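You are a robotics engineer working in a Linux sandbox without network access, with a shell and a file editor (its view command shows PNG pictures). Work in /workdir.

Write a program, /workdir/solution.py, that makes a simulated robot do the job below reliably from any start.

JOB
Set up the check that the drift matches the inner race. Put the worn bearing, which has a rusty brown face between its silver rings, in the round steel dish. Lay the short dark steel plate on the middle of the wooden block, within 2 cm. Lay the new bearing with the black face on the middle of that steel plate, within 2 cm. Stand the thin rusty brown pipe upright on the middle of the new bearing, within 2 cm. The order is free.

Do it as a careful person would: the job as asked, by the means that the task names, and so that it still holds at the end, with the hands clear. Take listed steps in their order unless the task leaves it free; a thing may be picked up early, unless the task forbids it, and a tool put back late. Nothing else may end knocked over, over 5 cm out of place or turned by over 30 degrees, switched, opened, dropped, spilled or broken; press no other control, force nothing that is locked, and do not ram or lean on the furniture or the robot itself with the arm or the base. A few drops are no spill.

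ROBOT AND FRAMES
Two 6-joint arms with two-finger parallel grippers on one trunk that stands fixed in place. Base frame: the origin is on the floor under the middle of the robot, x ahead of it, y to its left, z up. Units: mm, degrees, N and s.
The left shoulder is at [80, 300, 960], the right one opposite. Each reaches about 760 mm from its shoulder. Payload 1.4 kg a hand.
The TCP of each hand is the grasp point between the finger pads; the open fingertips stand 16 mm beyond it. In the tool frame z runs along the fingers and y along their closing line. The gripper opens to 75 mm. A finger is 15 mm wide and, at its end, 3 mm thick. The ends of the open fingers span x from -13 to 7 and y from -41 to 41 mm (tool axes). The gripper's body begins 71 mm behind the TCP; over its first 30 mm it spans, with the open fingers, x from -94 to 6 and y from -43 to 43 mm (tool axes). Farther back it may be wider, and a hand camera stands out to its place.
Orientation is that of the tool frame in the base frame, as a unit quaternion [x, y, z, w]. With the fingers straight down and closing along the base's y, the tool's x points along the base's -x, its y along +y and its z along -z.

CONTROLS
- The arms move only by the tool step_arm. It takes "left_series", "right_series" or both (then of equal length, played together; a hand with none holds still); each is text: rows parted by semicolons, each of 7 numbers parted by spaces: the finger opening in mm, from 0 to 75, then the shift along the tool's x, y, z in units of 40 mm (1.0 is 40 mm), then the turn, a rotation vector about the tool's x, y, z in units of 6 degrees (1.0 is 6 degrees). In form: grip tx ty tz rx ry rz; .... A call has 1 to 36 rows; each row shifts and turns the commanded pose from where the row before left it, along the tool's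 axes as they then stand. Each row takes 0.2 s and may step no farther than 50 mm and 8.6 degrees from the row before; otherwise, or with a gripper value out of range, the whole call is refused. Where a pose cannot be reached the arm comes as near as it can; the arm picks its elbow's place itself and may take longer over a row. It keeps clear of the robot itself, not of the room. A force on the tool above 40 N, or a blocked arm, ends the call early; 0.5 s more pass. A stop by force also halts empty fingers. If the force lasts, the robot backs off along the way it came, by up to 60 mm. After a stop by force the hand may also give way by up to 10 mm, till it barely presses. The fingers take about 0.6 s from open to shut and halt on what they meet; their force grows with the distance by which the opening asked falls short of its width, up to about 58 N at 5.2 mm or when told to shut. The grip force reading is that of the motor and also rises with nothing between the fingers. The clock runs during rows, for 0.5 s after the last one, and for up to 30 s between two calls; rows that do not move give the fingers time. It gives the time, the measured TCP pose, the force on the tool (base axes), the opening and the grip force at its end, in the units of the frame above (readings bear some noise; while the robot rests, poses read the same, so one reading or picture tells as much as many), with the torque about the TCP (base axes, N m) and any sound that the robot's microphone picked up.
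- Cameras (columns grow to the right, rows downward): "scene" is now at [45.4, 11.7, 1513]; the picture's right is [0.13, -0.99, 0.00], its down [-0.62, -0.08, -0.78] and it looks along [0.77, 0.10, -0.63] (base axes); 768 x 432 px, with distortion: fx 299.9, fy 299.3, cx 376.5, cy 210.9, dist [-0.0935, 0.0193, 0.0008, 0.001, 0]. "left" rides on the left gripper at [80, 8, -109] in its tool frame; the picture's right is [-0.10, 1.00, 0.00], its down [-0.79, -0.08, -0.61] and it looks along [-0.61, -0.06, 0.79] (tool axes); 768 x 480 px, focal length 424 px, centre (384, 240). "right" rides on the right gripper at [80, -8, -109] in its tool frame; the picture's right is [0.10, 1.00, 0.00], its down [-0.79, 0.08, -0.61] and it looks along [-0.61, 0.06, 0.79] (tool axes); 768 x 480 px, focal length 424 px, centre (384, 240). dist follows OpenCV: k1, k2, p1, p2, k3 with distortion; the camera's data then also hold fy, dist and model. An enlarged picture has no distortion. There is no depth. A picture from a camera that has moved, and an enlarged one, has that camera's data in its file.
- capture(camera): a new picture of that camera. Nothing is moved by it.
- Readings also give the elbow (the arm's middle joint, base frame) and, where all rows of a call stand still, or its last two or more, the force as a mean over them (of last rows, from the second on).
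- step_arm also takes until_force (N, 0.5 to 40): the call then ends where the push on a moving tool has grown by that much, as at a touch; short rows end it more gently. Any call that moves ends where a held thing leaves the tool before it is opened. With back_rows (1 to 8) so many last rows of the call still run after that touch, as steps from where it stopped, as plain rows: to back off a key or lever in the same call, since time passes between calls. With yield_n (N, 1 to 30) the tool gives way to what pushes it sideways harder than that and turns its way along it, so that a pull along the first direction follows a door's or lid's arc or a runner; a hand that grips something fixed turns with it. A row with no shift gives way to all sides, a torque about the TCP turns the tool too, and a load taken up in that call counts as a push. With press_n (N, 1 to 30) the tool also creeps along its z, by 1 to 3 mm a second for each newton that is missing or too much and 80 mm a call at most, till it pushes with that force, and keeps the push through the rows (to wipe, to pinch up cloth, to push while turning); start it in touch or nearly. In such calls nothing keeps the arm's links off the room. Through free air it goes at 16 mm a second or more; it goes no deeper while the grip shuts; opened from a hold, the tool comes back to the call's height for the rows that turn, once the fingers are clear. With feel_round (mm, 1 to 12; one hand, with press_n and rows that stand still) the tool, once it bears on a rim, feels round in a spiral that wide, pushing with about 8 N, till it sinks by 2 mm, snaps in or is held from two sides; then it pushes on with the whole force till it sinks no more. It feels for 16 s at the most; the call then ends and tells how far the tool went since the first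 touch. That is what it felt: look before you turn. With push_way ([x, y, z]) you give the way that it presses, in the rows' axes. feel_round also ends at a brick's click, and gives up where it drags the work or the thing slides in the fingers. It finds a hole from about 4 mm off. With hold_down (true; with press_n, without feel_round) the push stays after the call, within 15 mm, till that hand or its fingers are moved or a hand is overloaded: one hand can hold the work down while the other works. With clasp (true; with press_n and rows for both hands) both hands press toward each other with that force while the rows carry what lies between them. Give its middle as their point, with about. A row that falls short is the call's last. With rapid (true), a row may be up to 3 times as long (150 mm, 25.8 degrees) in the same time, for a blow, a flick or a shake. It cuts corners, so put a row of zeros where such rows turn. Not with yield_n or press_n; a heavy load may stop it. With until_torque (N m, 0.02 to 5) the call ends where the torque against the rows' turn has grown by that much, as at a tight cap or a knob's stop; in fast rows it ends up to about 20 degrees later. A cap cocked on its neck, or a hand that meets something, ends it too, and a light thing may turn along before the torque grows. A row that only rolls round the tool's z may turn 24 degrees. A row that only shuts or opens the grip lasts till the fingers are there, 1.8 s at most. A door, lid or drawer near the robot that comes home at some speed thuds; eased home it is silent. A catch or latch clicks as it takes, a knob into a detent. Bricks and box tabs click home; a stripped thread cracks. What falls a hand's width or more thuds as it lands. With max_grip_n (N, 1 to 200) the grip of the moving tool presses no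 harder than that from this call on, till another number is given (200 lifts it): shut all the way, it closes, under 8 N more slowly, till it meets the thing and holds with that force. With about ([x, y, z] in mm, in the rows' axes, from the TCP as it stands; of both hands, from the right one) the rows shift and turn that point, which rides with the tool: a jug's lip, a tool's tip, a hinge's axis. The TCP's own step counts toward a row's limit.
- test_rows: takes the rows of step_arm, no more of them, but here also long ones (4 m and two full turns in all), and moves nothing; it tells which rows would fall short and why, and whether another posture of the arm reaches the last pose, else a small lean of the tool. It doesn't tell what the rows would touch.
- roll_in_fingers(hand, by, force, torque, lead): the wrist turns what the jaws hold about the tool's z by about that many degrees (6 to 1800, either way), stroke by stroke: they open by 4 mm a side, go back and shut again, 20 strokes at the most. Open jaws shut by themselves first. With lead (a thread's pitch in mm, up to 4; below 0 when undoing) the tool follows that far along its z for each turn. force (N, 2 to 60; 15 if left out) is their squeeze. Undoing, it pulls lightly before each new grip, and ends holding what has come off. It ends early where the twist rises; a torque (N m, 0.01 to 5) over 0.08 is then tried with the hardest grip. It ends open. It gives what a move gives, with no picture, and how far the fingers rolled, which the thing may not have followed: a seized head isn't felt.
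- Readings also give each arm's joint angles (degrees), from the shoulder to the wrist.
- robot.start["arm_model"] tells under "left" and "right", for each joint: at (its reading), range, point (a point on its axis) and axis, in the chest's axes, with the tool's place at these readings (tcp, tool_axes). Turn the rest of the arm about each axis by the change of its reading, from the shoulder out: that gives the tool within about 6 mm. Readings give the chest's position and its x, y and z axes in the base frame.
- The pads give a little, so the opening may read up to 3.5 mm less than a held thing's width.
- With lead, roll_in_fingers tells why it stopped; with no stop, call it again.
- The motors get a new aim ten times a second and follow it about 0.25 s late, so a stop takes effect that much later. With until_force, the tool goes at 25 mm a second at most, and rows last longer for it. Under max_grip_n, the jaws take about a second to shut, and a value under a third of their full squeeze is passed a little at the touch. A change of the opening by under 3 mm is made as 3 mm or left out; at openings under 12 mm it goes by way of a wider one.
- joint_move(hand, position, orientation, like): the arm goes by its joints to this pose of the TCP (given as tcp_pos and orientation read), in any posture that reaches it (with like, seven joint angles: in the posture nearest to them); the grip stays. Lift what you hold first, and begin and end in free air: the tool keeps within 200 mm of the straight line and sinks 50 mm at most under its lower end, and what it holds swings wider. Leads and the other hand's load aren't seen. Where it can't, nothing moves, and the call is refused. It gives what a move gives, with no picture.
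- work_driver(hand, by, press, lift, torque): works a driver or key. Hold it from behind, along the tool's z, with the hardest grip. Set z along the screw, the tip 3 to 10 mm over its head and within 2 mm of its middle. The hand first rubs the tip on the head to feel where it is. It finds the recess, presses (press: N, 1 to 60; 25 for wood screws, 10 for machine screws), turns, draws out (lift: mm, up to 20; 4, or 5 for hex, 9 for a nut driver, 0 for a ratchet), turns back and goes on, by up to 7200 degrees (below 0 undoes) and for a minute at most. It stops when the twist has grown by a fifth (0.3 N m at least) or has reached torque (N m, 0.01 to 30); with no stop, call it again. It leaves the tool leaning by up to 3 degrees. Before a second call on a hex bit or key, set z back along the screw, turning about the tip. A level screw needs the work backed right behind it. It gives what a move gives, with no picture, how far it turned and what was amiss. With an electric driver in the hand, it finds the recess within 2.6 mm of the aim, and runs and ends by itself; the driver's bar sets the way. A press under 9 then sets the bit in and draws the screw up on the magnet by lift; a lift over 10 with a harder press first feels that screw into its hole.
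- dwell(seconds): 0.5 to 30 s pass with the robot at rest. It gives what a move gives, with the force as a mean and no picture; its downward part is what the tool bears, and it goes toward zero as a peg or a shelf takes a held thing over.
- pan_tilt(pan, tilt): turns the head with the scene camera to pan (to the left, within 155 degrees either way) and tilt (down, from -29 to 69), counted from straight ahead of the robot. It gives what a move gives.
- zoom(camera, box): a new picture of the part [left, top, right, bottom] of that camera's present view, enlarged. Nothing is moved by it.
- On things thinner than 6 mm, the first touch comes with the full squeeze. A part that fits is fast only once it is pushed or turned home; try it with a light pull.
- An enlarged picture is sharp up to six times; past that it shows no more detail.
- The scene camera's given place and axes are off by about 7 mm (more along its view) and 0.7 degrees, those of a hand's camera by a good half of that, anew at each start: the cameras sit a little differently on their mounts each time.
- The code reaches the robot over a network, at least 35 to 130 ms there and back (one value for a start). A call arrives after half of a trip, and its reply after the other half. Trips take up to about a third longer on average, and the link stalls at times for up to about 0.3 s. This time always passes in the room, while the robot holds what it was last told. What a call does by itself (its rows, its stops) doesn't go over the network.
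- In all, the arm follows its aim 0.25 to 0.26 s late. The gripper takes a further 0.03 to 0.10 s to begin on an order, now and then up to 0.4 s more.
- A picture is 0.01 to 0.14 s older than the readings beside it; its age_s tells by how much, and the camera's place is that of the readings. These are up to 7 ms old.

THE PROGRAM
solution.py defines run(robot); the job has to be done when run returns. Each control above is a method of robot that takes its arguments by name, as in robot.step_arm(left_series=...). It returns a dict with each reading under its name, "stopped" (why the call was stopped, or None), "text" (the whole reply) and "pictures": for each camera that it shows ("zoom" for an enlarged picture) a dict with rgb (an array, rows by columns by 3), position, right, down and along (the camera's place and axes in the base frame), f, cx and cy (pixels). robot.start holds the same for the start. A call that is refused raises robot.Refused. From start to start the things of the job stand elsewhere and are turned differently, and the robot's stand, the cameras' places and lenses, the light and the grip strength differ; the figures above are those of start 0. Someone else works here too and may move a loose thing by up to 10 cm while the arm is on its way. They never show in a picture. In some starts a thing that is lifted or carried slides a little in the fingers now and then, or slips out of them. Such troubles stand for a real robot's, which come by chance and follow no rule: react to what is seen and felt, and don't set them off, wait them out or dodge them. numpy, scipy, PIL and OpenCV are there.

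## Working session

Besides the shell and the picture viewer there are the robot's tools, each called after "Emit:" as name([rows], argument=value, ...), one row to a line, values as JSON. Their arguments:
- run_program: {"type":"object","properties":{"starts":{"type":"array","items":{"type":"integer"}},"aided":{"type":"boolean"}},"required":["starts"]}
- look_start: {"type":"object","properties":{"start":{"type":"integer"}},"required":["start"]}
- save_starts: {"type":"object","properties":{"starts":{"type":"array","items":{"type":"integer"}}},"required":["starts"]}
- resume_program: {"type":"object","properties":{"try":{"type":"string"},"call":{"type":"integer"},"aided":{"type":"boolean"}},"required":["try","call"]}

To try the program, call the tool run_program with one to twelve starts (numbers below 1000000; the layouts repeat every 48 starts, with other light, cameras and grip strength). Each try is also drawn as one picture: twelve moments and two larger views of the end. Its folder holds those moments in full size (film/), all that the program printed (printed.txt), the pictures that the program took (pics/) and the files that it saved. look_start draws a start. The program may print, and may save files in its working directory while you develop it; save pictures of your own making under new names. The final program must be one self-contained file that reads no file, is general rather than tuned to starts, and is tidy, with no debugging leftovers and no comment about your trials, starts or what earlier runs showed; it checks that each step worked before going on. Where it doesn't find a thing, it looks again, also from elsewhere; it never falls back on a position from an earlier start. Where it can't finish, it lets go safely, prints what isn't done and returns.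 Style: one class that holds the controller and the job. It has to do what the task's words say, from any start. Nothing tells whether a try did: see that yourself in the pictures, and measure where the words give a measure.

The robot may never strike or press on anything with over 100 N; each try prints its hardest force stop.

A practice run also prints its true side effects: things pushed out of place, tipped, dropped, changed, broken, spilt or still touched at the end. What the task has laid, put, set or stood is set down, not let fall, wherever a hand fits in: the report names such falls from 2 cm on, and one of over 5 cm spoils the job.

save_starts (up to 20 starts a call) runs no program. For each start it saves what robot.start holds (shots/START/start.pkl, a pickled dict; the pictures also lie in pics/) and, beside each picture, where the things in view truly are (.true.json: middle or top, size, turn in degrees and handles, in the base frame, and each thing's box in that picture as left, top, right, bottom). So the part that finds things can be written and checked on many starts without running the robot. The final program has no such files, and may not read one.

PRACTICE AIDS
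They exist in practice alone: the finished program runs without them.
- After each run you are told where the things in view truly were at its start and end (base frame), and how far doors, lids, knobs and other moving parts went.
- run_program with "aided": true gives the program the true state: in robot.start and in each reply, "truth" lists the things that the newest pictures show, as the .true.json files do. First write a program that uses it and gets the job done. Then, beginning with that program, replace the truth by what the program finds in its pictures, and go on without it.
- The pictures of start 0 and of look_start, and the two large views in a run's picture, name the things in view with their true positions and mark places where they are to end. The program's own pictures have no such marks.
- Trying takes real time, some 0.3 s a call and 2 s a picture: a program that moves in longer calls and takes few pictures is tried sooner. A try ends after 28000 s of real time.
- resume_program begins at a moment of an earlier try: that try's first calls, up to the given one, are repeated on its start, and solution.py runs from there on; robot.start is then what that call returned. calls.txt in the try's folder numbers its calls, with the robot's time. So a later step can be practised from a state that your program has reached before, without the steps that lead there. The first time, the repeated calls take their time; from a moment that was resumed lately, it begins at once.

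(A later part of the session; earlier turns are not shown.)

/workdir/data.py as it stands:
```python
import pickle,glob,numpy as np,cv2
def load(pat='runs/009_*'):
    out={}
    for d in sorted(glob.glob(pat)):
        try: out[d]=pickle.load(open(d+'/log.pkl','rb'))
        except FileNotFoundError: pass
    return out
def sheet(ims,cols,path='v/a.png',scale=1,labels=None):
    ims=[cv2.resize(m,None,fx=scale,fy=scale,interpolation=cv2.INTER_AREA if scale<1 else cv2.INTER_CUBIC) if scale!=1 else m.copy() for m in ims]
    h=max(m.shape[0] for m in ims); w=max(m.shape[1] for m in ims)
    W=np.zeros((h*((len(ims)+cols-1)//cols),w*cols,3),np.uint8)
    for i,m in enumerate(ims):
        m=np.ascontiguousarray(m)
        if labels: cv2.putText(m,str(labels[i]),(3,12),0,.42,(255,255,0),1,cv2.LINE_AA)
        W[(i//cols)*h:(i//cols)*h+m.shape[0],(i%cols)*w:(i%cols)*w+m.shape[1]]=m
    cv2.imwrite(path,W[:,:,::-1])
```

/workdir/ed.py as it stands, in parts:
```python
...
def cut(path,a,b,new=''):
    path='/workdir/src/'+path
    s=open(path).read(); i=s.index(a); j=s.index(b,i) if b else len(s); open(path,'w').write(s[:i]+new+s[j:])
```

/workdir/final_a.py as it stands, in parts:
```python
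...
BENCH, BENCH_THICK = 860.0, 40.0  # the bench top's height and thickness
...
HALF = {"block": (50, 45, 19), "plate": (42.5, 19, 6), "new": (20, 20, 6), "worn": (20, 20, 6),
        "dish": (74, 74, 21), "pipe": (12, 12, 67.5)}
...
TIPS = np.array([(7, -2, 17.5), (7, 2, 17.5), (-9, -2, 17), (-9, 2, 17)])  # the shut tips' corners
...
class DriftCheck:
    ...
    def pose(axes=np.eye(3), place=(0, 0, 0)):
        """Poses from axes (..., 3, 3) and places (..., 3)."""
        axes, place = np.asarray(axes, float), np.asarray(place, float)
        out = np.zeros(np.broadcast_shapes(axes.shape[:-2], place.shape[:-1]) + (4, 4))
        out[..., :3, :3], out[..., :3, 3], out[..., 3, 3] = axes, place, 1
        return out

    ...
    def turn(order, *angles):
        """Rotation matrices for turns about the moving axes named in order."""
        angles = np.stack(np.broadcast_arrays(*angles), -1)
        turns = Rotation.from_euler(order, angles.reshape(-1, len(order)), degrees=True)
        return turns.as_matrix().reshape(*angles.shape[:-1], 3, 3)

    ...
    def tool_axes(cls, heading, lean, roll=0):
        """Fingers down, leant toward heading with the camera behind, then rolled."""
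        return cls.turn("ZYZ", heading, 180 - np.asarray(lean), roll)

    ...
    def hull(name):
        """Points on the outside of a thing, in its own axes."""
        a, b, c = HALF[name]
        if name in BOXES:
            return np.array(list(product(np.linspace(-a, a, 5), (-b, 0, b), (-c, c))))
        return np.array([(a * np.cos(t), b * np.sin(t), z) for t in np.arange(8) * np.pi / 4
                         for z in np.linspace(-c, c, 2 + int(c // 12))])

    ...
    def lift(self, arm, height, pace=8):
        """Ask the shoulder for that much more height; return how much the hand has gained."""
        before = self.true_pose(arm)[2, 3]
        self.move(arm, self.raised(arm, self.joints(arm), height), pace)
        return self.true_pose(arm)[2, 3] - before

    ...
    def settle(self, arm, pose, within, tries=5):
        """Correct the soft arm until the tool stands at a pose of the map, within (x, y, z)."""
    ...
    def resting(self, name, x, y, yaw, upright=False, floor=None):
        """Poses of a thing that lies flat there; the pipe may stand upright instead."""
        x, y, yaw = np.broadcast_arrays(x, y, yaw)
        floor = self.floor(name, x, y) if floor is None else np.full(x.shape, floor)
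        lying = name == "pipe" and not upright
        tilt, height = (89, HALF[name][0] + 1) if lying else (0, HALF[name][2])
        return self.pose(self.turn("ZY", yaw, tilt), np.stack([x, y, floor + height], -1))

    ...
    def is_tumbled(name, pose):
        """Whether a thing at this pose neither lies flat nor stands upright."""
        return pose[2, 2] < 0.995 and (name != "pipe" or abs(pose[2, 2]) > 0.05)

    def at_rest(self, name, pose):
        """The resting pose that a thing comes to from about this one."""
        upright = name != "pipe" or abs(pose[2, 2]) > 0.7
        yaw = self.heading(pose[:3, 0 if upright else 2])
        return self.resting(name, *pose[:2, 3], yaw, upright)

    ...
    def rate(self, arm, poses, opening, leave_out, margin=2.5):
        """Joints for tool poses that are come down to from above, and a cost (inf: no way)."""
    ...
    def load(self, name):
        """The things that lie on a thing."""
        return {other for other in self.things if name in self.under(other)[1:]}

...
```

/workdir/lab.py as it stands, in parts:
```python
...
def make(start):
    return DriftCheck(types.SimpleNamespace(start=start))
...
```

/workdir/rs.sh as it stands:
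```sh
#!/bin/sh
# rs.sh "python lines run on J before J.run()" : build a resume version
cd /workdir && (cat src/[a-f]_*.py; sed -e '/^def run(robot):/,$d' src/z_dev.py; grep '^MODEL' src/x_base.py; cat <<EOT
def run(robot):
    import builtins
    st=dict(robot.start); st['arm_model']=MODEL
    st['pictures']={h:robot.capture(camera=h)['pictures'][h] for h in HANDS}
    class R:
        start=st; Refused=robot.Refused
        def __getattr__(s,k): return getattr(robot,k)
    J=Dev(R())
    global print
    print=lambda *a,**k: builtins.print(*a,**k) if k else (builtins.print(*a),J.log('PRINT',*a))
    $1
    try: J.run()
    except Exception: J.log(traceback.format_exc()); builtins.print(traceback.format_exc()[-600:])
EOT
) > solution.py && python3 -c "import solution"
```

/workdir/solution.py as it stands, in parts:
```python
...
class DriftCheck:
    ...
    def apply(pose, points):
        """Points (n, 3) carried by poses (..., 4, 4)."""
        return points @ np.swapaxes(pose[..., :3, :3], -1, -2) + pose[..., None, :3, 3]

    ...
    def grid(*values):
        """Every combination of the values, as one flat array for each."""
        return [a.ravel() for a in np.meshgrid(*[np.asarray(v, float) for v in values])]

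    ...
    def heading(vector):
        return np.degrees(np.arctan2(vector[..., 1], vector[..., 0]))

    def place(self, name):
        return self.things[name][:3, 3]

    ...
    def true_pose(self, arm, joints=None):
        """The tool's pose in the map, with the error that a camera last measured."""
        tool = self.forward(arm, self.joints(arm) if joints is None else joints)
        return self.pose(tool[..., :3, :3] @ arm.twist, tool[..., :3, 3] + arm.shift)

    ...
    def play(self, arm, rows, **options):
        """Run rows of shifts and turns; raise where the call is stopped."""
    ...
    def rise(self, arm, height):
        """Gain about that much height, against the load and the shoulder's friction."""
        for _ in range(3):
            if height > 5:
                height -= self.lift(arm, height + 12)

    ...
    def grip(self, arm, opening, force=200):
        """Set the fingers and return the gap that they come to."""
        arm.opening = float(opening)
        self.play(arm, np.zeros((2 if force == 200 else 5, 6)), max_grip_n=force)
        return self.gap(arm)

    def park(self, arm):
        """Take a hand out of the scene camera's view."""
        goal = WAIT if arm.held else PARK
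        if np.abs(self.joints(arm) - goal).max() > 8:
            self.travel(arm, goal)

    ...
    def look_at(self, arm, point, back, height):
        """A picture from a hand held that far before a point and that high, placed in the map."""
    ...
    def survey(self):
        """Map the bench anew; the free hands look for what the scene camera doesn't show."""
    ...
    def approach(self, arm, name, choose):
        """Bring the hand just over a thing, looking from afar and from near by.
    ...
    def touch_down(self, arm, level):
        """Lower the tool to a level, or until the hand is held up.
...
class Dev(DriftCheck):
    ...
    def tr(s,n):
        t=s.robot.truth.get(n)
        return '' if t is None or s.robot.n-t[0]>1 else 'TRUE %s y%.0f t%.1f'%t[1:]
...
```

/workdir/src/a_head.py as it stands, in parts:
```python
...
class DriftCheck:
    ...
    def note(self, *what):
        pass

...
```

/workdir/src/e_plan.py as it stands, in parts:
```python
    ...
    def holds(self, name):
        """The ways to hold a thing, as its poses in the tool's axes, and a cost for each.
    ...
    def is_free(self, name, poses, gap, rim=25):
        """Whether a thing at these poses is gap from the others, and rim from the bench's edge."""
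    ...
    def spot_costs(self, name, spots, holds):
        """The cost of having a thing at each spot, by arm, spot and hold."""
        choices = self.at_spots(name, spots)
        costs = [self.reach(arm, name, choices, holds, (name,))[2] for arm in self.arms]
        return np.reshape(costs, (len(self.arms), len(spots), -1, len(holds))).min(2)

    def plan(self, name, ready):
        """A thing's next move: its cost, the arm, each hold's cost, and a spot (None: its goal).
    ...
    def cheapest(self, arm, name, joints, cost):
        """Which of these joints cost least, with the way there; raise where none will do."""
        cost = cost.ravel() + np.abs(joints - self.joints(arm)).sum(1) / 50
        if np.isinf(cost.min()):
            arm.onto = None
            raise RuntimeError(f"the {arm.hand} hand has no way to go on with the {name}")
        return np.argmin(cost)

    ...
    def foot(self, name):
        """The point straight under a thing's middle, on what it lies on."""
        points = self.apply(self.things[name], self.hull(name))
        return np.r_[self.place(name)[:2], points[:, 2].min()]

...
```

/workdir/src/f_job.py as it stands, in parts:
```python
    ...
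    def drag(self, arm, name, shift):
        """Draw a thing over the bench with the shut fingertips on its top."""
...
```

```bash
cd /workdir; cat > t15.py <<'EOF'
from lab import *
st=pickle.load(open('shots/17/start.pkl','rb'))
J=make(st); J.edge=486; J.things={}
arm=J.arms[1]
print(arm.range)
# max radius by lean, swing, roll with lowest tip on the bench
for swing in (0,20,40,60):
  print('swing',swing)
  for lean in (10,20,30,40,50,60,70):
    row=[]
    for roll in (0,30,60,90,120,-30,-60,-90,-120):
        r=np.arange(400,800,5.)
        ax=J.tool_axes(swing,lean,roll)
        pl=np.stack([80+r,-300+0*r,BENCH+0*r],-1)
        tips=TIPS@ax.T; low=tips[tips[:,2].argmin()]
        tools=J.pose(ax,pl-low)
        q,c=J.rate(arm,tools,0,(),1.5)
        ok=np.isfinite(c)
        row.append(int(r[ok].max()) if ok.any() else 0)
    print('  lean',lean,row)
EOF
python3 t15.py
```

```text
[[-148.  173.]
 [ -88.  118.]
 [   2.  175.]
 [ -88.   88.]
 [   2.  178.]
 [-118.  118.]]
swing 0
  lean 10 [480, 485, 505, 530, 0, 485, 505, 530, 0]
  lean 20 [525, 535, 550, 575, 0, 535, 550, 575, 0]
  lean 30 [575, 580, 595, 620, 0, 580, 595, 620, 0]
  lean 40 [620, 625, 640, 665, 0, 625, 640, 665, 0]
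  lean 50 [665, 670, 685, 700, 0, 670, 685, 700, 0]
  lean 60 [0, 0, 720, 730, 0, 0, 720, 730, 0]
  lean 70 [0, 0, 0, 0, 0, 0, 0, 0, 0]
swing 20
  lean 10 [480, 480, 485, 510, 535, 495, 520, 545, 0]
  lean 20 [525, 520, 530, 550, 575, 540, 565, 590, 0]
  lean 30 [570, 565, 575, 590, 615, 585, 610, 635, 0]
  lean 40 [615, 610, 615, 630, 655, 630, 650, 675, 0]
  lean 50 [655, 650, 655, 665, 0, 670, 690, 710, 0]
  lean 60 [0, 0, 685, 695, 0, 0, 725, 740, 0]
  lean 70 [0, 0, 0, 0, 0, 0, 0, 0, 0]
swing 40
  lean 10 [485, 470, 470, 485, 510, 500, 530, 0, 0]
  lean 20 [520, 505, 505, 515, 545, 540, 565, 0, 0]
  lean 30 [555, 540, 540, 550, 575, 575, 600, 0, 0]
  lean 40 [590, 575, 570, 580, 605, 610, 640, 0, 0]
  lean 50 [625, 610, 605, 610, 0, 645, 670, 0, 0]
  lean 60 [0, 0, 630, 635, 0, 0, 700, 0, 0]
  lean 70 [0, 0, 0, 0, 0, 0, 0, 0, 0]
swing 60
  lean 10 [485, 465, 455, 460, 490, 505, 0, 0, 0]
  lean 20 [510, 485, 480, 480, 505, 530, 0, 0, 0]
  lean 30 [530, 510, 495, 500, 525, 555, 0, 0, 0]
  lean 40 [550, 530, 515, 515, 540, 575, 0, 0, 0]
  lean 50 [575, 550, 535, 530, 0, 595, 0, 0, 0]
  lean 60 [0, 0, 550, 545, 0, 0, 645, 0, 0]
  lean 70 [0, 0, 0, 0, 0, 0, 0, 0, 0]
```

```bash
cd /workdir; cat src/x_base.py | cut -c1-200; cat > v/exp1.py <<'EOF'
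def hook(J,arm,d=30,L=120,pace=6,up=0,along=0):
    def choose():
        P=J.things['pipe']; ax=P[:3,2]*(1,1,0); out=np.cross(ax,(0,0,1)); out*=np.sign(out@(P[:3,3]-arm.points[0]))/np.linalg.norm(out)
        J.out=out
        top=P[:3,3]+out*d+along*ax; top[2]=BENCH+2
        swing, lean, roll = J.grid(range(-30, 31, 10), range(20, 71, 3), range(-75, 76, 15))
        axes = J.tool_axes(J.heading(top - arm.points[0]) + swing, lean, roll)
        tips = axes @ TIPS.T
        tools = J.pose(axes, top - tips[np.arange(len(tips)), :, tips[:, 2].argmin(1)])
        joints, cost = J.rate(arm, tools, 0, ('pipe',), 0.5)
        slope=np.degrees(np.arctan2(-axes[:,2,2],axes[:,:,2]@out))-10*np.abs(np.sin(np.radians(roll)))
        b=np.argmin(cost/2-slope); J.info=(swing[b],lean[b],roll[b],slope[b],cost[b])
        return tools[b],joints[b]
    arm.opening=30.
    tool,_=J.approach(arm,'pipe',choose)
    print('choice',J.info,'pipe',J.place('pipe'),J.tr('pipe'))
    J.grip(arm,0)
    J.touch_down(arm,tool[2,3])
    def show(tag):
        J.robot.capture(camera='scene'); P=J.true_pose(arm); print(tag,'tip',J.apply(P,TIPS)[J.apply(P,TIPS)[:,2].argmin()],J.now[arm.hand+'_contact_force'],J.tr('pipe'))
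    show('down')
    axes=J.true_pose(arm)[:3,:3]; sh=-J.out*L+(0,0,up*L); n=int(L/pace)
    for k in range(2):
        rows=np.zeros((n//2,6)); rows[:,:3]=sh@axes/40/n
        J.play(arm,rows); show('drawn')
    J.rise(arm,35); show('up')
def go(J):
    J.survey(); arm=J.arms[1]
    J.look_at(arm,J.place('block'),90,130); J.park(arm)
    for k in range(4):
        hook(J,arm); J.survey()
        if J.place('pipe')[0]<620: break
EOF
cat > ex.sh <<'EOF'
#!/bin/sh
# ex.sh file : resume build that runs go(J) from file
cd /workdir && sh rs.sh "J.moves['pipe']=2; J.run=lambda: go(J)" && cat $1 >> solution.py && python3 -c "import solution"
EOF
sh ex.sh v/exp1.py
```

```text
np.set_printoptions(precision=1, suppress=True, linewidth=200)
MODEL={'left': {'at': [-0.16, 26.6, 0.0, 93.12, 59.82, 89.64, -0.24], 'range': [[-148.0, 173.0], [-88.0, 118.0], [0.0, 0.0], [2.0, 175.0], [-88.0, 88.0], [2.0, 178.0], [-118.0, 118.0]], 'point': [[60.
class X(DriftCheck):
    def __init__(s,robot,hand='right'):
        s.robot=robot; s.now=dict(robot.start); s.now['arm_model']=MODEL
        s.view_of=lambda p: SimpleNamespace(pose=np.eye(4)); s.now['pictures']={'left':0,'right':0}
        s.arm=s.read_arm(hand); s.arm.opening=0.
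    def look(s,tag):
        r=s.robot.zoom(camera="scene", box=[300,60,540,240]); h=s.arm.hand
        T={a['name']:a for a in r.get('truth') or [] if 'centre' in a}
        p=T.get('steel drift pipe',{}); b=T.get('new bearing',{})
        print(tag,np.array(s.now[h+'_tcp_pos']),s.joints(s.arm),'gap',s.now[h+'_finger_gap'],'F',s.now[h+'_contact_force'],'pipe',p.get('centre'),p.get('tilt'),'new',b.get('centre'))
    def wrist(s,deg):
        s.move(s.arm,s.joints(s.arm)+np.array([0,0,0,deg,0,0.]),3)
```

Emit:
resume_program(try="038_start209", call=171, aided=true)

```text
start 209: the program ran to its end; ended at 454 s after 88 calls; force stops 0; side effects: none; picture: runs/040_start209/film.png
truly, at the start (base frame, mm): worn bearing middle [657.0, 139.0, 866.0], turned 33.0 degrees; dish top [606.0, 281.0, 874.0], turned -91.0 degrees; short press plate middle [527.0, -44.0, 866.0], turned -90.0 degrees; hardwood block top [620.0, 1.0, 898.0], turned -90.0 degrees; new bearing middle [570.0, 139.0, 866.0], turned 100.0 degrees; steel drift pipe middle [524.0, -226.0, 872.0], turned -85.0 degrees; steel parts dish middle [606.0, 281.0, 881.0], turned -91.0 degrees; new bearing inner race middle [570.0, 139.0, 866.0], turned to 0.0 degrees (shut 0.0, open 360.0); worn bearing inner race middle [657.0, 139.0, 866.0], turned to 0.0 degrees (shut 0.0, open 360.0); hardwood block middle [620.0, 1.0, 879.0], turned -90.0 degrees; long nut driver middle [748.0, 437.0, 871.0], turned -90.0 degrees
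truly, at the end (base frame, mm): worn bearing middle [608.0, 284.0, 880.0], turned 43.0 degrees; dish top [606.0, 281.0, 874.0], turned -91.0 degrees; short press plate middle [623.0, 1.0, 904.0], turned -150.0 degrees; hardwood block top [620.0, 1.0, 898.0], turned -90.0 degrees; new bearing middle [624.0, 0.0, 916.0], turned 91.0 degrees; steel drift pipe middle [532.0, -219.0, 873.0], turned 29.0 degrees; worn bearing inner race middle [608.0, 284.0, 880.0], turned to 0.0 degrees (shut 0.0, open 360.0); steel parts dish middle [606.0, 281.0, 881.0], turned -91.0 degrees; long nut driver middle [748.0, 437.0, 871.0], turned -90.0 degrees; housing screw middle [715.0, -690.0, 864.0], turned -10.0 degrees
truly, parts that move: new bearing inner race turns from 0 (shut) to 360 (open) degrees: 0 at the start, 0 to 0 on the way, -0 at the end; worn bearing inner race turns from 0 (shut) to 360 (open) degrees: 0 at the start, 0 to 0 on the way, 0 at the end; front puller jaw turns from -6 (shut) to 28 (open) degrees: -0.3 at the start, -0.3 to -0.3 on the way, -0.3 at the end; upper puller jaw turns from -6 (shut) to 28 (open) degrees: 21 at the start, 21 to 21 on the way, 21 at the end; puller spindle slides from -60 (shut) to 2 (open) mm: 0 at the start, 0 to 0 on the way, 0 at the end
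choice (np.float64(30.0), np.float64(53.0), np.float64(-75.0), np.float64(34.693030169234376), np.float64(5.850155741204976)) pipe [ 753.4 -170.3  873. ] TRUE [ 745. -182.  873.] y-177 t89.0
down tip [ 790.6 -168.2  868.7] [-4.6, -1.6, 2.9] TRUE [ 749. -182.  873.] y-26 t89.0
drawn tip [ 737.1 -168.3  877.6] [6.3, -0.4, 2.3] TRUE [ 721. -182.  873.] y-179 t89.0
drawn tip [ 664.9 -165.6  856.2] [9.7, 0.0, -2.3] TRUE [ 706. -183.  873.] y8 t89.0
up tip [ 666.9 -164.6  897.1] [1.2, -0.7, -0.9] TRUE [ 706. -183.  873.] y8 t89.0
choice (np.float64(30.0), np.float64(41.0), np.float64(-75.0), np.float64(45.759025108231825), np.float64(6.707780846692281)) pipe [ 713.8 -172.6  873. ] TRUE [ 706. -183.  873.] y8 t89.0
down tip [ 752.  -170.8  866.5] [-5.9, -1.0, 0.8] TRUE [ 708. -182.  873.] y166 t89.0
drawn tip [ 704.1 -173.5  879.5] [8.8, -0.1, 3.8] TRUE [ 682. -184.  873.] y4 t89.0
drawn tip [ 646.3 -172.7  883.8] [2.1, -0.3, 2.4] TRUE [ 635. -189.  873.] y-174 t89.0
up tip [ 632.6 -173.2  930.9] [0.4, 0.0, -2.1] TRUE [ 628. -190.  873.] y-178 t89.0
choice (np.float64(30.0), np.float64(23.0), np.float64(-75.0), np.float64(60.851687013968224), np.float64(2.047427765732825)) pipe [ 635.1 -180.2  873. ] TRUE [ 628. -190.  873.] y-178 t89.0
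down tip [ 668.1 -173.6  861.9] [13.0, 2.5, 2.8] TRUE [ 628. -190.  873.] y-178 t89.0
drawn tip [ 630.9 -179.1  874.4] [7.5, 1.4, 3.2] TRUE [ 606. -194.  873.] y11 t89.0
drawn tip [ 562.5 -185.   860.7] [6.1, 0.4, 0.7] TRUE [ 534. -218.  873.] y29 t89.0
up tip [ 557.8 -184.6  910.4] [2.4, 0.4, -0.6] TRUE [ 532. -219.  873.] y29 t89.0
```

```bash
cd /workdir; cp -r src src_v6; cat ed.py; grep -n "def drags" -A48 src/e_plan.py; grep -n "def drag" -A22 src/f_job.py
```

```text
def sub(path,old,new,n=1):
    path='/workdir/src/'+path if '/' not in path else path
    s=open(path).read(); assert s.count(old)>=1,(path,old); open(path,'w').write(s.replace(old,new,n))
def cut(path,a,b,new=''):
    path='/workdir/src/'+path
    s=open(path).read(); i=s.index(a); j=s.index(b,i) if b else len(s); open(path,'w').write(s[:i]+new+s[j:])
197:    def drags(self, arm, name, shifts, margin=2.5):
198-        """Tool poses and joints with the shut fingertips on a thing's top, and each shift's cost.
199-
200-        Rolled, the hand reaches farther, but its tips' corner hooks less into a bearing's bore."""
201-        points = self.apply(self.things[name], self.hull(name))
202-        top = points[points[:, 2] > points[:, 2].max() - 3].mean(0)
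203-        swing, lean, roll = self.grid(range(-30, 31, 10), range(20, 71, 3), range(-75, 76, 15))
204-        axes = self.tool_axes(self.heading(top - arm.points[0]) + swing, lean, roll)
205-        tips = axes @ TIPS.T
206-        tools = self.pose(axes, top - tips[np.arange(len(tips)), :, tips[:, 2].argmin(1)])
207-        joints, first = self.rate(arm, tools, 0, (name,), margin)
208-        first += np.abs(roll / 30) ** 3
209-        best = np.argsort(first)[:30]
210-        ends = (self.pose(place=shifts)[:, None] @ tools[best]).reshape(-1, 4, 4)
211-        last = self.rate(arm, ends, 0, (name,), margin)[1].reshape(len(shifts), -1)
212-        return tools[best], joints[best], first[best] + last
213-
214-    def plan_drag(self, name):
215-        """A way to draw a thing to where it can be taken: its cost, the arm and the shift.
216-
217-        A tumbled thing is drawn by its upper edge, the way that lays it flat."""
218-        way, length = self.grid(range(0, 360, 20), (25, 45, 60, 80, 110))
219-        ways, pose = self.turn("Z", way)[:, :, 0], self.things[name]
220-        flat, shifts = self.at_rest(name, pose), ways * length[:, None]
221-        flat[2, 3] = self.resting(name, 0, 0, 0, floor=BENCH)[2, 3]
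222-        spots, halfway = (self.pose(place=part * shifts) @ flat for part in (1, 0.5))
223-        if self.is_tumbled(name, pose):
224-            downhill = ways @ pose[:3, 2] / np.hypot(*pose[:2, 2]) * np.sign(pose[2, 2])
225-            free = (np.abs(downhill) if abs(pose[2, 2]) < 0.25 else downhill) > 0.8
226-            free &= self.is_free(name, spots, 0, 28 - HALF[name][0])
227-        else:
228-            free = self.is_free(name, spots, 10) & self.is_free(name, halfway, 0)
229-        if not free.any():
230-            return SimpleNamespace(name=name, cost=np.inf)
231-        after = self.spot_costs(name, spots[free], self.holds(name)[0]).min((0, 2))
232-        after = np.minimum(after, 100) if self.is_tumbled(name, pose) else after
233-        cost = (after + length[free] / 8 + self.random.uniform(0, 2 * self.moves[name], len(after))
234-                + [self.drags(arm, name, shifts[free])[2].min(1) for arm in self.arms])
235-        hand, best = np.unravel_index(np.argmin(cost), cost.shape)
236-        return SimpleNamespace(name=name, cost=cost.min(), arm=self.arms[hand],
237-                               shift=shifts[free][best])
238-
239-    @staticmethod
240-    def may_touch(name, onto):
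241-        """What the fingers may come close to as they set a thing down."""
242-        return (name,) if onto in (None, "dish") else (name, onto)
243-
244-    def foot(self, name):
245-        """The point straight under a thing's middle, on what it lies on."""
78:    def drag(self, arm, name, shift):
79-        """Draw a thing over the bench with the shut fingertips on its top."""
80-        def choose():
81-            tools, joints, cost = self.drags(arm, name, shift[None], margin=0.5)
82-            best = self.cheapest(arm, name, joints, cost)
83-            return tools[best], joints[best]
84-
85-        arm.opening = 30.0
86-        tool, _ = self.approach(arm, name, choose)
87-        self.grip(arm, 0)
88-        self.lift(arm, 0.7 * (tool - self.true_pose(arm))[2, 3], 5)
89-        self.settle(arm, self.pose(place=(0, 0, 4)) @ tool, (2, 2, 3))
90-        self.note("closing", arm, tool)
91-        axes, length = self.true_pose(arm)[:3, :3], np.linalg.norm(shift)
92-        rows = np.zeros((10 + int(length / 5), 6))  # it presses first; the arm trails by 20 mm
93-        rows[5:, :3] = shift * (1 + 20 / length) @ axes / 40 / (len(rows) - 5)
94-        self.play(arm, rows, press_n=6, push_way=(-axes[2]).tolist())
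95-        self.note("closing", arm, tool)
96-        self.rise(arm, 35)
97-
98-    def let_go(self, arm):
99-        """Open the fingers and take the hand away; from the standing pipe, gently and backward."""
100-        self.check_grip(arm)
```

```bash
cd /workdir; python3 - <<'EOF'
from ed import *
cut('e_plan.py','    def drags(self','    @staticmethod\n    def may_touch','''    def rolls(self, name, shift):
        """Whether a thing rolls when it is drawn that way."""
        return name == "pipe" and abs(self.things[name][:3, 2] @ shift) < np.linalg.norm(shift) / 2

    def drags(self, arm, name, shift, margin=2.5):
        """Tool poses, joints and costs with the shut fingertips on a thing, to draw it by shift.

        Rolled, the hand reaches farther, but its tips' corner hooks less into a bearing's bore.
        What rolls is hooked from behind instead, with the fingers as steep as they can be."""
        points = self.apply(self.things[name], self.hull(name))
        touch = points[points[:, 2] > points[:, 2].max() - 3].mean(0)
        swing, lean, roll = self.grid(range(-30, 31, 10), range(20, 71, 3), range(-75, 76, 15))
        effort = np.abs(roll / 30) ** 3
        if self.rolls(name, shift):
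            touch = self.foot(name) - 30 * shift / np.linalg.norm(shift) + (0, 0, 2)
            effort += lean
        axes = self.tool_axes(self.heading(touch - arm.points[0]) + swing, lean, roll)
        tips = axes @ TIPS.T
        tools = self.pose(axes, touch - tips[np.arange(len(tips)), :, tips[:, 2].argmin(1)])
        joints, first = self.rate(arm, tools, 0, (name,), margin)
        best = np.argsort(first + effort)[:30]
        last = self.rate(arm, self.pose(place=shift) @ tools[best], 0, (name,), margin)[1]
        return tools[best], joints[best], (first + effort)[best] + last

    def plan_drag(self, name):
        """A way to draw a thing to where it can be taken, or nearer: its cost, the arm, the shift.

        A tumbled thing is drawn by its upper edge, the way that lays it flat."""
        pose = self.things[name]
        way, length = self.grid(range(0, 360, 90 if name == "pipe" else 20), (25, 45, 60, 80, 110))
        ways = self.turn("Z", way + self.heading(pose[:3, 2]))[:, :, 0]
        flat, shifts = self.at_rest(name, pose), ways * length[:, None]
        flat[2, 3] = self.resting(name, 0, 0, 0, floor=BENCH)[2, 3]
        spots, halfway = (self.pose(place=part * shifts) @ flat for part in (1, 0.5))
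        if self.is_tumbled(name, pose):
            downhill = np.cos(np.radians(way)) * np.sign(pose[2, 2])
            free = (np.abs(downhill) if abs(pose[2, 2]) < 0.25 else downhill) > 0.8
            free &= self.is_free(name, spots, 0, 28 - HALF[name][0])
        else:
            free = self.is_free(name, spots, 10) & self.is_free(name, halfway, 0)
        far = [np.linalg.norm(spots[:, :3, 3] - arm.points[0], axis=1) for arm in self.arms]
        after = self.spot_costs(name, spots, self.holds(name)[0]).min((0, 2))
        cost = np.minimum(after, np.min(far, 0)) + length / 8
        cost += self.random.uniform(0, 2 * self.moves[name], len(cost))
        drags = [SimpleNamespace(name=name, arm=arm, shift=shifts[i],
                                 cost=cost[i] + self.drags(arm, name, shifts[i])[2].min())
                 for i in np.flatnonzero(free) for arm in self.arms]
        return min(drags, key=lambda drag: drag.cost, default=SimpleNamespace(cost=np.inf))

''')
cut('f_job.py','    def drag(self','    def let_go','''    def drag(self, arm, name, shift):
        """Draw a thing over the bench with the shut fingertips: on its top, or from behind."""
        def choose():
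            tools, joints, cost = self.drags(arm, name, shift, margin=0.5)
            best = self.cheapest(arm, name, joints, cost)
            return tools[best], joints[best]

        arm.opening = 30.0
        tool, _ = self.approach(arm, name, choose)
        self.grip(arm, 0)
        if self.rolls(name, shift):
            self.touch_down(arm, tool[2, 3])
        else:
            self.lift(arm, 0.7 * (tool - self.true_pose(arm))[2, 3], 5)
            self.settle(arm, self.pose(place=(0, 0, 4)) @ tool, (2, 2, 3))
        self.note("closing", arm, tool)
        axes, length = self.true_pose(arm)[:3, :3], np.linalg.norm(shift)
        press = {} if self.rolls(name, shift) else {"press_n": 6, "push_way": (-axes[2]).tolist()}
        rows = np.zeros((10 + int(length / 5), 6))  # it presses first; the arm trails by 20 mm
        rows[5:, :3] = shift * (1 + 20 / length) @ axes / 40 / (len(rows) - 5)
        self.play(arm, rows, **press)
        self.note("closing", arm, tool)
        self.rise(arm, 35)

''')
EOF
cat > t14.py <<'EOF'
from lab import *
st=pickle.load(open('shots/17/start.pkl','rb'))
def setup(J,d,edge):
    J.edge=edge; J.things={}
    for n,(x,y,yaw) in d.items():
        J.things[n]=J.resting(n,x,y,yaw)
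J=make(st)
for p in ((753,-171,93),(753,-171,45),(770,-250,5),(720,11,90),(640,-300,100),(700,-450,60),(700,-450,130),(720,-90,120)):
  setup(J,dict(block=(626,11,90),dish=(608,291,0),plate=(630,10,30),new=(630,10,0),worn=(612,295,0),pipe=p),486)
  print(p)
  for k in range(7):
    m=J.plan('pipe',True)
    if not m.stuck: print('  plan',m.cost); break
    t=time.time(); d=J.plan_drag('pipe')
    if np.isinf(d.cost): print('  none'); break
    print('  ',d.arm.hand,d.shift,round(d.cost),J.rolls('pipe',d.shift),'%.1f s'%(time.time()-t))
    J.things['pipe']=J.pose(place=d.shift*.8)@J.things['pipe']
setup(J,dict(block=(626,11,90),dish=(608,291,0),plate=(630,10,30),new=(760,130,0),worn=(612,295,0),pipe=(525,-200,90)),486)
t=time.time(); d=J.plan_drag('new'); print(d.arm.hand,d.shift,d.cost,time.time()-t)
EOF
python3 t14.py
```

```text
(753, -171, 93)
   right [-109.8   -5.8    0. ] 686 True 2.1 s
  plan 50.15580390179143
(753, -171, 45)
   right [-77.8 -77.8   0. ] 18 False 2.0 s
  plan 32.95284908103258
(770, -250, 5)
   right [-59.8  -5.2   0. ] 10 False 1.8 s
  plan 35.16259869099915
(720, 11, 90)
   left [  0. 110.   0.] 718 False 2.6 s
   left [ 0. 60.  0.] 685 False 2.3 s
   left [ 0. 45.  0.] 677 False 2.5 s
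   left [ 0. 25.  0.] 673 False 2.3 s
   left [ 0. 25.  0.] 671 False 2.3 s
   left [ 0. 25.  0.] 671 False 2.3 s
   left [ 0. 25.  0.] 671 False 2.3 s
(640, -300, 100)
  plan 35.99176093960033
(700, -450, 60)
   right [-95.3  55.    0. ] 73 True 3.1 s
  plan 32.1237635881127
(700, -450, 130)
  plan 30.292104762950746
(720, -90, 120)
   right [-95.3 -55.    0. ] 670 True 1.9 s
  plan 37.10073029600777
left [-60.   0.   0.] 17.44636063984065 7.3853936195373535
```

```bash
cd /workdir; sh rs.sh "J.moves['pipe']=2" && echo ok
```

```text
ok
```

Emit:
resume_program(try="038_start209", call=171, aided=true)

```text
start 209: the program ran to its end; ended at 596 s after 148 calls; force stops 0; side effects: none; picture: runs/041_start209/film.png
truly, at the start (base frame, mm): worn bearing middle [657.0, 139.0, 866.0], turned 33.0 degrees; dish top [606.0, 281.0, 874.0], turned -91.0 degrees; short press plate middle [527.0, -44.0, 866.0], turned -90.0 degrees; hardwood block top [620.0, 1.0, 898.0], turned -90.0 degrees; new bearing middle [570.0, 139.0, 866.0], turned 100.0 degrees; steel drift pipe middle [524.0, -226.0, 872.0], turned -85.0 degrees; steel parts dish middle [606.0, 281.0, 881.0], turned -91.0 degrees; new bearing inner race middle [570.0, 139.0, 866.0], turned to 0.0 degrees (shut 0.0, open 360.0); worn bearing inner race middle [657.0, 139.0, 866.0], turned to 0.0 degrees (shut 0.0, open 360.0); hardwood block middle [620.0, 1.0, 879.0], turned -90.0 degrees; long nut driver middle [748.0, 437.0, 871.0], turned -90.0 degrees
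truly, at the end (base frame, mm): worn bearing middle [608.0, 284.0, 880.0], turned 43.0 degrees; dish top [606.0, 281.0, 874.0], turned -91.0 degrees; short press plate middle [623.0, 1.0, 904.0], turned -150.0 degrees; hardwood block top [620.0, 1.0, 898.0], turned -90.0 degrees; new bearing middle [624.0, 0.0, 916.0], turned 91.0 degrees; steel drift pipe middle [621.0, -2.0, 990.0], turned 51.0 degrees; worn bearing inner race middle [608.0, 284.0, 880.0], turned to 0.0 degrees (shut 0.0, open 360.0); steel parts dish middle [606.0, 281.0, 881.0], turned -91.0 degrees; long nut driver middle [748.0, 437.0, 871.0], turned -90.0 degrees; housing screw middle [715.0, -690.0, 864.0], turned -10.0 degrees
truly, parts that move: new bearing inner race turns from 0 (shut) to 360 (open) degrees: 0 at the start, 0 to 0 on the way, -0 at the end; worn bearing inner race turns from 0 (shut) to 360 (open) degrees: 0 at the start, 0 to 0 on the way, 0 at the end; front puller jaw turns from -6 (shut) to 28 (open) degrees: -0.3 at the start, -0.3 to -0.3 on the way, -0.3 at the end
Looking again: the right hand is held up.
Looking again: the fingers were held up above the pipe.
```

Emit:
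resume_program(try="038_start201", call=26, aided=true)

```text
start 201: the program ran to its end; ended at 467 s after 211 calls; force stops 0; side effects: none; picture: runs/042_start201/film.png
truly, at the start (base frame, mm): worn bearing middle [631.0, 3.0, 866.0], turned -151.0 degrees; dish top [600.0, 220.0, 874.0], turned 92.0 degrees; short press plate middle [496.0, -104.0, 866.0], turned -90.0 degrees; hardwood block top [620.0, -119.0, 898.0], turned -90.0 degrees; new bearing middle [559.0, -20.0, 866.0], turned -36.0 degrees; steel drift pipe middle [524.0, -226.0, 872.0], turned -85.0 degrees; steel parts dish middle [600.0, 220.0, 881.0], turned 92.0 degrees; hardwood block middle [620.0, -119.0, 879.0], turned -90.0 degrees; new bearing inner race middle [559.0, -20.0, 866.0], turned to 0.0 degrees (shut 0.0, open 360.0); worn bearing inner race middle [631.0, 3.0, 866.0], turned to 0.0 degrees (shut 0.0, open 360.0); long nut driver middle [748.0, 437.0, 871.0], turned -90.0 degrees
truly, at the end (base frame, mm): worn bearing middle [599.0, 220.0, 880.0], turned -134.0 degrees; dish top [600.0, 220.0, 874.0], turned 92.0 degrees; short press plate middle [624.0, -119.0, 904.0], turned -160.0 degrees; hardwood block top [620.0, -119.0, 898.0], turned -90.0 degrees; new bearing middle [625.0, -122.0, 916.0], turned -46.0 degrees; steel drift pipe middle [626.0, -124.0, 990.0], turned 42.0 degrees; worn bearing inner race middle [599.0, 220.0, 880.0], turned to 18.3 degrees (shut 0.0, open 360.0); steel parts dish middle [600.0, 220.0, 881.0], turned 92.0 degrees; long nut driver middle [748.0, 437.0, 871.0], turned -90.0 degrees; housing screw middle [715.0, -690.0, 864.0], turned -10.0 degrees
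truly, parts that move: new bearing inner race turns from 0 (shut) to 360 (open) degrees: 0 at the start, -0.3 to 0.5 on the way, -0.3 at the end; worn bearing inner race turns from 0 (shut) to 360 (open) degrees: 0 at the start, 0 to 18.3 on the way, 18.3 at the end; bearing box lid turns from 0 (shut) to 150 (open) degrees: -0 at the start, -0 to -0 on the way, -0 at the end; front puller jaw turns from -6 (shut) to 28 (open) degrees: -0.3 at the start, -0.3 to -0.3 on the way, -0.3 at the end
```

```bash
cd /workdir; cut -c1-190 runs/041_start209/log.txt; echo; sed -n 1,45p runs/042_start201/log.txt | cut -c1-190
```

```text
  8 305.5 survey edge 486.0 block 0.59 [626  11 879] dish 0.47 [608 291 881] plate 0.66 [630  10 904] new 0.61 [630  10 916] worn 0.51 [612 295 880] pipe 0.52 [ 753 -171  873]
 10 316.1   located block 0.51 tw [0.1 2.3 0.4] sh [ 0.1 16.3 -1.3] q [27 36 56 60 90  0]
 13 329.6   located block 0.56 tw [-0.5  1.6 -3.3] sh [ 2.7  1.5 -0.2] q [29 36 56 60 90  0]
 14 337.0 MOVE pipe right 684 ('DRAG', array([-110. ,   -2.4,    0. ]))
 16 345.9   located pipe 0.53 tw [-3.3  4.7 -4.6] sh [15.  22.5 -6.6] q [  8  56  49  18  80 -63]
 19 351.7   located pipe 0.42 tw [-3.5  4.4 -4.2] sh [13.3 24.  -9.8] q [ 11  66  40  12  90 -40]
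 23 357.6   touch asked 21 gone 15.3 above 5.2 thing [ 771.8 -167.3  882.6] z [45.5  8.3] Fz 0.7
 24 358.8   touch asked 8 gone 1.0 above 4.2 thing [ 773.2 -168.9  881.7] z [45.7  8.1] Fz 2.2
 25 359.8   touch asked 5 gone -0.3 above 4.5 thing [ 776.  -168.3  882. ] z [46.   8.2] Fz 3.1
 25 359.8   closing err [3.6 0.6 4.5] [ 0.3 -1.6 -0. ] F [3.1, 0.5, 3.1] q [ 11  69  38  13  90 -40]
 26 366.6   closing err [-119.4   -0.1   -8.3] [ 0.1 -2.5 -0.3] F [7.6, 1.0, -0.9] q [ 14  39  98 -19  93 -39]
 33 376.2 survey edge 486.0 block 0.72 [626  11 879] dish 0.57 [608 291 881] plate 0.78 [630  10 904] new 0.66 [630  10 916] worn 0.56 [612 295 880] pipe 0.57 [ 704 -173  873]
 33 376.2 MOVE pipe right 615 ('DRAG', array([-109.6,   -9.9,    0. ]))
 35 389.2   located pipe 0.49 tw [-2.7  0.8 -3.6] sh [ 3.4  1.6 -7.3] q [11 47 59 23 90  4]
 38 395.5   located pipe 0.51 tw [-3.1  0.4 -3.7] sh [ 5.1  3.1 -6.6] q [ 14  62  41  22  94 -25]
 44 402.9   touch asked 21 gone 16.9 above 3.5 thing [ 724.1 -171.9  882.5] z [39.4 15.2] Fz 0.1
 45 404.1   touch asked 7 gone 3.9 above -0.3 thing [ 724.7 -170.7  878.6] z [39.4 15.2] Fz 1.1
 45 404.1   closing err [-1.2  1.2 -0.3] [-0.  -0.5  0.5] F [0.2, 0.2, 1.1] q [ 12  66  38  28  85 -33]
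 46 411.1   closing err [-110.    -3.7   13.9] [ 0.4 -5.4  0.3] F [4.2, -0.8, 0.3] q [ 14  33  97  -4  88 -32]
 53 420.7 survey edge 486.0 block 0.74 [626  11 879] dish 0.55 [608 291 881] plate 0.78 [629  10 904] new 0.64 [630  10 916] worn 0.56 [612 295 880] pipe 0.64 [ 617 -188  873]
 53 420.7 MOVE pipe right 15 goal
 56 433.9   located pipe 0.60 tw [-2.8  2.7 -5.1] sh [ 9.4 14.2  8. ] q [ 15  53  43  70 112 -90]
 59 438.8   located pipe 0.58 tw [-2.6  2.1 -5.5] sh [9.8 9.  3.6] q [ 19  56  52  54 117 -87]
 63 444.3   settle [13.  12.1 11.5]
 64 445.6   settle [13.  12.1 11.5 11. ]
 65 446.8   settle [13.  12.1 11.5 11.   9.9]
 65 446.8 PRINT Looking again: the right hand is held up.
 73 460.4 survey edge 486.0 block 0.72 [626  11 879] dish 0.57 [608 292 881] plate 0.78 [630  10 904] new 0.67 [630  10 916] worn 0.56 [612 295 880] pipe 0.62 [ 617 -188  873]
 73 460.4 MOVE pipe right 18 goal
 76 473.2   located pipe 0.58 tw [-2.9  3.5 -4.8] sh [ 9.1 14.8  7.7] q [ 16  52  44  68 112 -91]
 79 477.6   located pipe 0.57 tw [-2.5  3.3 -5.6] sh [9.5 8.6 3. ] q [ 19  56  51  54 117 -88]
 83 483.1   settle [12.7 11.5 10.6]
 84 484.3   settle [12.7 11.5 10.6  9.4]
 85 485.5   settle [12.7 11.5 10.6  9.4  9.1]
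 87 488.5   touch asked 18 gone 0.8 above 14.1 thing [ 626.3 -213.3  887.2] z [ 20.4 -25. ] Fz 15.7
 87 488.5   closing err [ 1.7 -0.1  8.1] [-1.9 -1.2  0.2] F [-2.5, 0.0, 15.7] q [ 20  60  48  57 119 -86]
 87 488.5 PRINT Looking again: the fingers were held up above the pipe.
 95 502.7 survey edge 486.0 block 0.73 [626  11 879] dish 0.56 [608 291 881] plate 0.78 [630  10 904] new 0.65 [630  10 916] worn 0.56 [612 295 880] pipe 0.60 [ 617 -188  873]
 95 502.7 MOVE pipe right 19 goal
 98 515.5   located pipe 0.61 tw [-2.9  2.8 -5.2] sh [ 9.2 13.8  6. ] q [ 15  54  42  69 112 -91]
101 520.2   located pipe 0.60 tw [-2.6  3.  -5.7] sh [10.1  8.5  0.9] q [ 19  55  52  54 117 -87]
106 526.9   settle [9.8 9.9 8.9 7.7]
107 527.9   settle [9.8 9.9 8.9 7.7 8. ]
109 530.7   touch asked 16 gone 0.7 above 12.3 thing [ 626.  -214.3  885.3] z [ 20.3 -24.6] Fz 13.6
110 531.7   touch asked 6 gone 1.0 above 11.3 thing [ 625.6 -213.5  884.3] z [ 20.1 -25.5] Fz 13.9
110 531.7   closing err [ 1.  -0.2  5.3] [-2.5 -0.8  0.3] F [-8.1, -0.1, 13.9] q [ 20  60  48  57 120 -86]
115 538.7   hold pipe 0.58 step [-0.8 -0.1  1.1 -0.2 -1.3  0.4] at [-26.9  -0.1  -8.3] gap 23.7 TRUE [ 604. -195.  881.] y143 t83.0
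117 545.2   located block 0.63 tw [-0.9  2.4 -3.9] sh [ 0.3 -1.  -3.1] q [28 23 86 21 92  4]
117 545.2   hold pipe 0.67 step [-3.6  0.2  7.6  0.1  1.6  0.3] at [-30.5   0.1  -0.7] gap 23.7 TRUE [ 544.  -54. 1009.] y48 t13.0
124 558.5   located block 0.55 tw [1.4 1.5 0.1] sh [ 3.  18.9  2.2] q [  8  31  59  65  64 -45]
125 558.5   located new 0.57 tw [-0.9 -0.4 -2.8] sh [-4.2 -0.8 -8.8] q [28 40 71  6 89  2]
126 558.5   located new 0.55 tw [1.4 1.3 0.5] sh [ 4.2 18.9  0.2] q [  8  31  59  65  64 -45]
126 558.5   SIDE pipe 0.65 step [-0.2  0.1  3.8  0.2  3.9 -0.5] at [-33.    0.9   7. ] gap 23.7 TRUE [ 624.    3. 1000.] y51 t0.0
129 563.2   located new 0.57 tw [-1.2  0.2 -3.3] sh [ -4.1  -0.  -10.5] q [28 38 73  4 89  2]
130 563.2   located new 0.60 tw [1.5 1.4 0.7] sh [ 5.1 18.9  0.7] q [  8  31  59  65  64 -45]
130 563.2   SIDE pipe 0.63 step [ 0.1 -0.4 -0.5  0.2 -0.6 -0.4] at [-32.6   1.    6. ] gap 23.7 TRUE [ 622.    1. 1005.] y51 t1.0
130 563.2   hover err [-1.1 -0.1 15.1] [-0.  -1.5  0.6] F [5.9, 3.7, -0.1] q [28 38 73  4 89  2]
131 566.2   touch asked 18 gone 3.5 above 11.6 thing [ 627.4    9.2 1001.4] z [-1.3  0.2] Fz -2.4
132 567.8   touch asked 15 gone 11.1 above 0.5 thing [628.5   8.8 990. ] z [-0.4  0.7] Fz -0.8
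134 569.0   located new 0.41 tw [-1.5  1.5 -3. ] sh [ 2.1  2.4 -9.4] q [28 40 74  5 89  2]
135 569.0   located new 0.40 tw [1.9 1.7 0.5] sh [ 5.6 19.7  1.7] q [  8  31  59  65  64 -45]
135 569.0   SIDE pipe 0.63 step [ 1.8  0.1 -3.9 -0.1 -1.3  0.2] at [-30.1   0.9   0.7] gap 23.7 TRUE [622.  -1. 990.] y51 t1.0
135 569.0   stands foot [-2.8 -0.2 -0.7] tilt [0.6 0.1] mid [-2.1 -0.2] q [28 40 74  5 89  2] TRUE mid [-2.2  0.2] t 1
137 573.4   released thing [630.4   9.5 992.5] z [-0.3 -0.1 57.3] F [-3.0, -1.3, -1.3]
146 592.4 survey edge 486.0 block 0.71 [626  10 879] dish 0.56 [609 291 881] plate 0.79 [630  10 904] new 0.46 [630  10 916] worn 0.59 [612 295 880] pipe 0.68 [628   7 990]

  8  73.1 survey edge 486.0 block 0.63 [ 624 -119  879] dish 0.49 [606 219 881] plate 0.59 [ 500 -103  866] new 0.70 [564 -20 866] worn 0.64 [700 -23 866] pipe 0.55 [ 526 -224  873]
 10  83.6   located block 0.68 tw [-1.5  2.6  2.4] sh [ 3.5 12.2 -2.8] q [36 36 56 59 90  1]
 13  96.9   located block 0.63 tw [ 0.4 -0.5  1.4] sh [-2.8 -1.8  3.6] q [18 36 56 59 90  0]
 14 103.8 MOVE plate right 4 goal
 16 114.4   located plate 0.62 tw [1.  0.5 0.6] sh [ 3.5 -7.   3.3] q [ 11  39  62  71  56 -78]
 19 119.3   located plate 0.67 tw [1.2 0.7 0.6] sh [ 3.8 -6.5  1.4] q [ 17  38  73  54  55 -70]
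 24 125.5   touch asked 6 gone 0.3 above 2.6 thing [ 498.4 -109.3  877.8] z [-0.1 33.7] Fz 2.2
 25 126.5   touch asked 6 gone -0.2 above 2.8 thing [ 498.8 -109.2  878. ] z [-0.2 33.6] Fz 5.2
 26 127.5   touch asked 6 gone 0.6 above 2.2 thing [ 498.8 -109.4  877.5] z [-0.2 33.8] Fz 6.2
 27 128.5   touch asked 5 gone -0.3 above 2.4 thing [ 498.6 -108.9  877.7] z [-0.5 34.1] Fz 6.3
 27 128.5   closing err [-1.6  0.9 -0.6] [ 0.5  1.  -0. ] F [-6.5, -1.1, 6.3] q [ 17  42  72  55  54 -70]
 31 133.5   hold plate 0.67 step [ 0.3  0.2 -0.7  0.2  0.6 -0.2] at [ 3.1  0.2 12.5] gap 37.5 TRUE [ 495. -108.  889.] y-90 t3.0
 33 138.7   located block 0.60 tw [ 1.1 -0.3  1.4] sh [-2.5 -2.4  2.6] q [18 32 70 41 86 -2]
 33 138.7   hold plate 0.72 step [-0.1  0.3  0.  -0.3  0.  -0.2] at [ 3.   0.5 12.5] gap 37.5 TRUE [ 554. -135.  965.] y-159 t1.0
 36 143.7   located block 0.59 tw [0.7 0.2 1. ] sh [-1.7 -0.9  0.9] q [17 52 45 45 87 -3]
 36 143.7   hold plate 0.63 step [-0.9  0.2 -0.5 -0.1 -1.5 -0. ] at [ 2.1  0.7 12. ] gap 37.5 TRUE [ 621. -118.  921.] y-159 t1.0
 38 146.3   hover err [ 0.4 -0.6 10.5] [ 0.2 -1.1  0. ] F [-14.7, -4.8, -6.5] q [17 53 45 46 88 -3]
 39 147.9   touch asked 14 gone 7.6 above 2.9 thing [ 625.  -120.   906.9] z [-0.4  0.1] Fz -1.4
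 40 148.9   touch asked 6 gone 1.4 above 1.5 thing [ 626.9 -118.3  905.6] z [-0.6  0. ] Fz -2.9
 41 150.0   touch asked 5 gone -0.0 above 1.6 thing [ 629.1 -117.5  905.7] z [-1.  -0.2] Fz -2.3
 42 152.4   released thing [ 629.1 -117.5  905.7] z [-1.  -0.2 57.3] F [-0.8, -0.4, -0.4]
 48 160.8 survey edge 486.0 block 0.71 [ 624 -119  879] dish 0.52 [606 219 881] plate 0.72 [ 628 -119  904] new 0.74 [564 -20 866] worn 0.66 [700 -23 866] pipe 0.55 [ 525 -224  873]
 48 160.8 MOVE new right 3 goal
 50 172.0   located new 0.68 tw [ 0.7 -0.3  1.1] sh [-0.7 -2.7  2.1] q [31 32 78 32 96  7]
 54 178.8   located new 0.63 tw [ 0.5 -0.4  0.5] sh [-0.3  0.8  0.7] q [30 43 69 26 96  7]
 58 184.1   touch asked 8 gone 3.4 above 1.4 thing [557.  -21.6 876.4] z [33.8 12.4] Fz 2.8
 58 184.1   closing err [-0.5  0.7 -1.6] [-0.   0.   0.2] F [-3.6, -1.3, 2.8] q [30 46 70 26 96  7]
 62 189.4   hold new 0.73 step [-0.8  0.2  0.5  0.   0.  -0. ] at [ 1.2  0.2 14.3] gap 38.8 TRUE [561. -20. 901.] y-36 t3.0
 64 192.0   located block 0.63 tw [ 0.7 -0.3  0.9] sh [-4.3  0.9  2.4] q [20 32 68 41 95  7]
 64 192.0   hold new 0.69 step [-0.7  0.2  0.7 -0.   0.   0. ] at [ 0.5  0.4 15. ] gap 38.8 TRUE [ 564. -129.  974.] y-46 t1.0
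 68 198.1   located block 0.52 tw [ 0.2 -0.2  1.1] sh [-3.6 -1.   2.2] q [18 49 50 41 94  6]
 68 198.1   hold new 0.69 step [-0.3  0.1  0.2  0.  -0.  -0. ] at [ 0.2  0.5 15.2] gap 38.8 TRUE [ 627. -120.  935.] y-46 t2.0
 69 199.8   hover err [ 1.1 -1.1 16.6] [ 0.7 -1.4  0.1] F [-0.2, 0.3, 1.5] q [18 49 50 41 95  6]
 70 201.8   touch asked 20 gone 16.4 above 0.2 thing [ 628.5 -120.5  916.2] z [0.2 0. ] Fz 0.7
 71 203.4   released thing [ 629.2 -121.   917.4] z [-0.  -0.1 57.3] F [2.4, 0.6, 1.6]
 78 213.0 survey edge 486.0 block 0.70 [ 624 -119  879] dish 0.51 [606 219 881] plate 0.72 [ 628 -120  904] new 0.67 [ 630 -123  916] worn 0.67 [701 -23 866] pipe 0.55 [ 526 -224  873]
 78 213.0 MOVE worn left 11 ('DRAG', array([-42.3,  15.4,   0. ]))
 80 239.6   located worn 0.64 tw [-3.4  2.1  3.8] sh [ -0.    3.6 -10.5] q [26 50 57 13 91 46]
 83 244.6   located worn 0.60 tw [-3.2  1.4  3.1] sh [ -1.9   1.4 -14.2] q [23 66 39 13 86 47]
 89 253.7   closing err [-0.2  0.6  3.7] [-0.2 -0.   0.1] F [-13.0, 5.6, -0.1] q [25 66 42 13 96 53]
 90 258.1   closing err [-33.   11.9  -6. ] [-5.7 -7.6  1.9] F [7.6, -1.7, 6.8] q [ 26  53  77 -18  98  55]
 98 271.6 survey edge 486.0 block 0.70 [ 624 -119  879] dish 0.52 [606 219 881] plate 0.74 [ 628 -120  904] new 0.65 [ 630 -123  916] worn 0.63 [673 -21 866] pipe 0.54 [ 526 -224  873]
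 98 271.6 MOVE worn left 8 goal
100 283.5   located worn 0.63 tw [-0.9  4.   2.9] sh [ 4.7  8.4 -9.5] q [28 48 57 21 86  2]
103 288.0   located worn 0.58 tw [-1.6  3.3  3.1] sh [  2.    7.9 -10.1] q [28 62 42 18 88  2]
```

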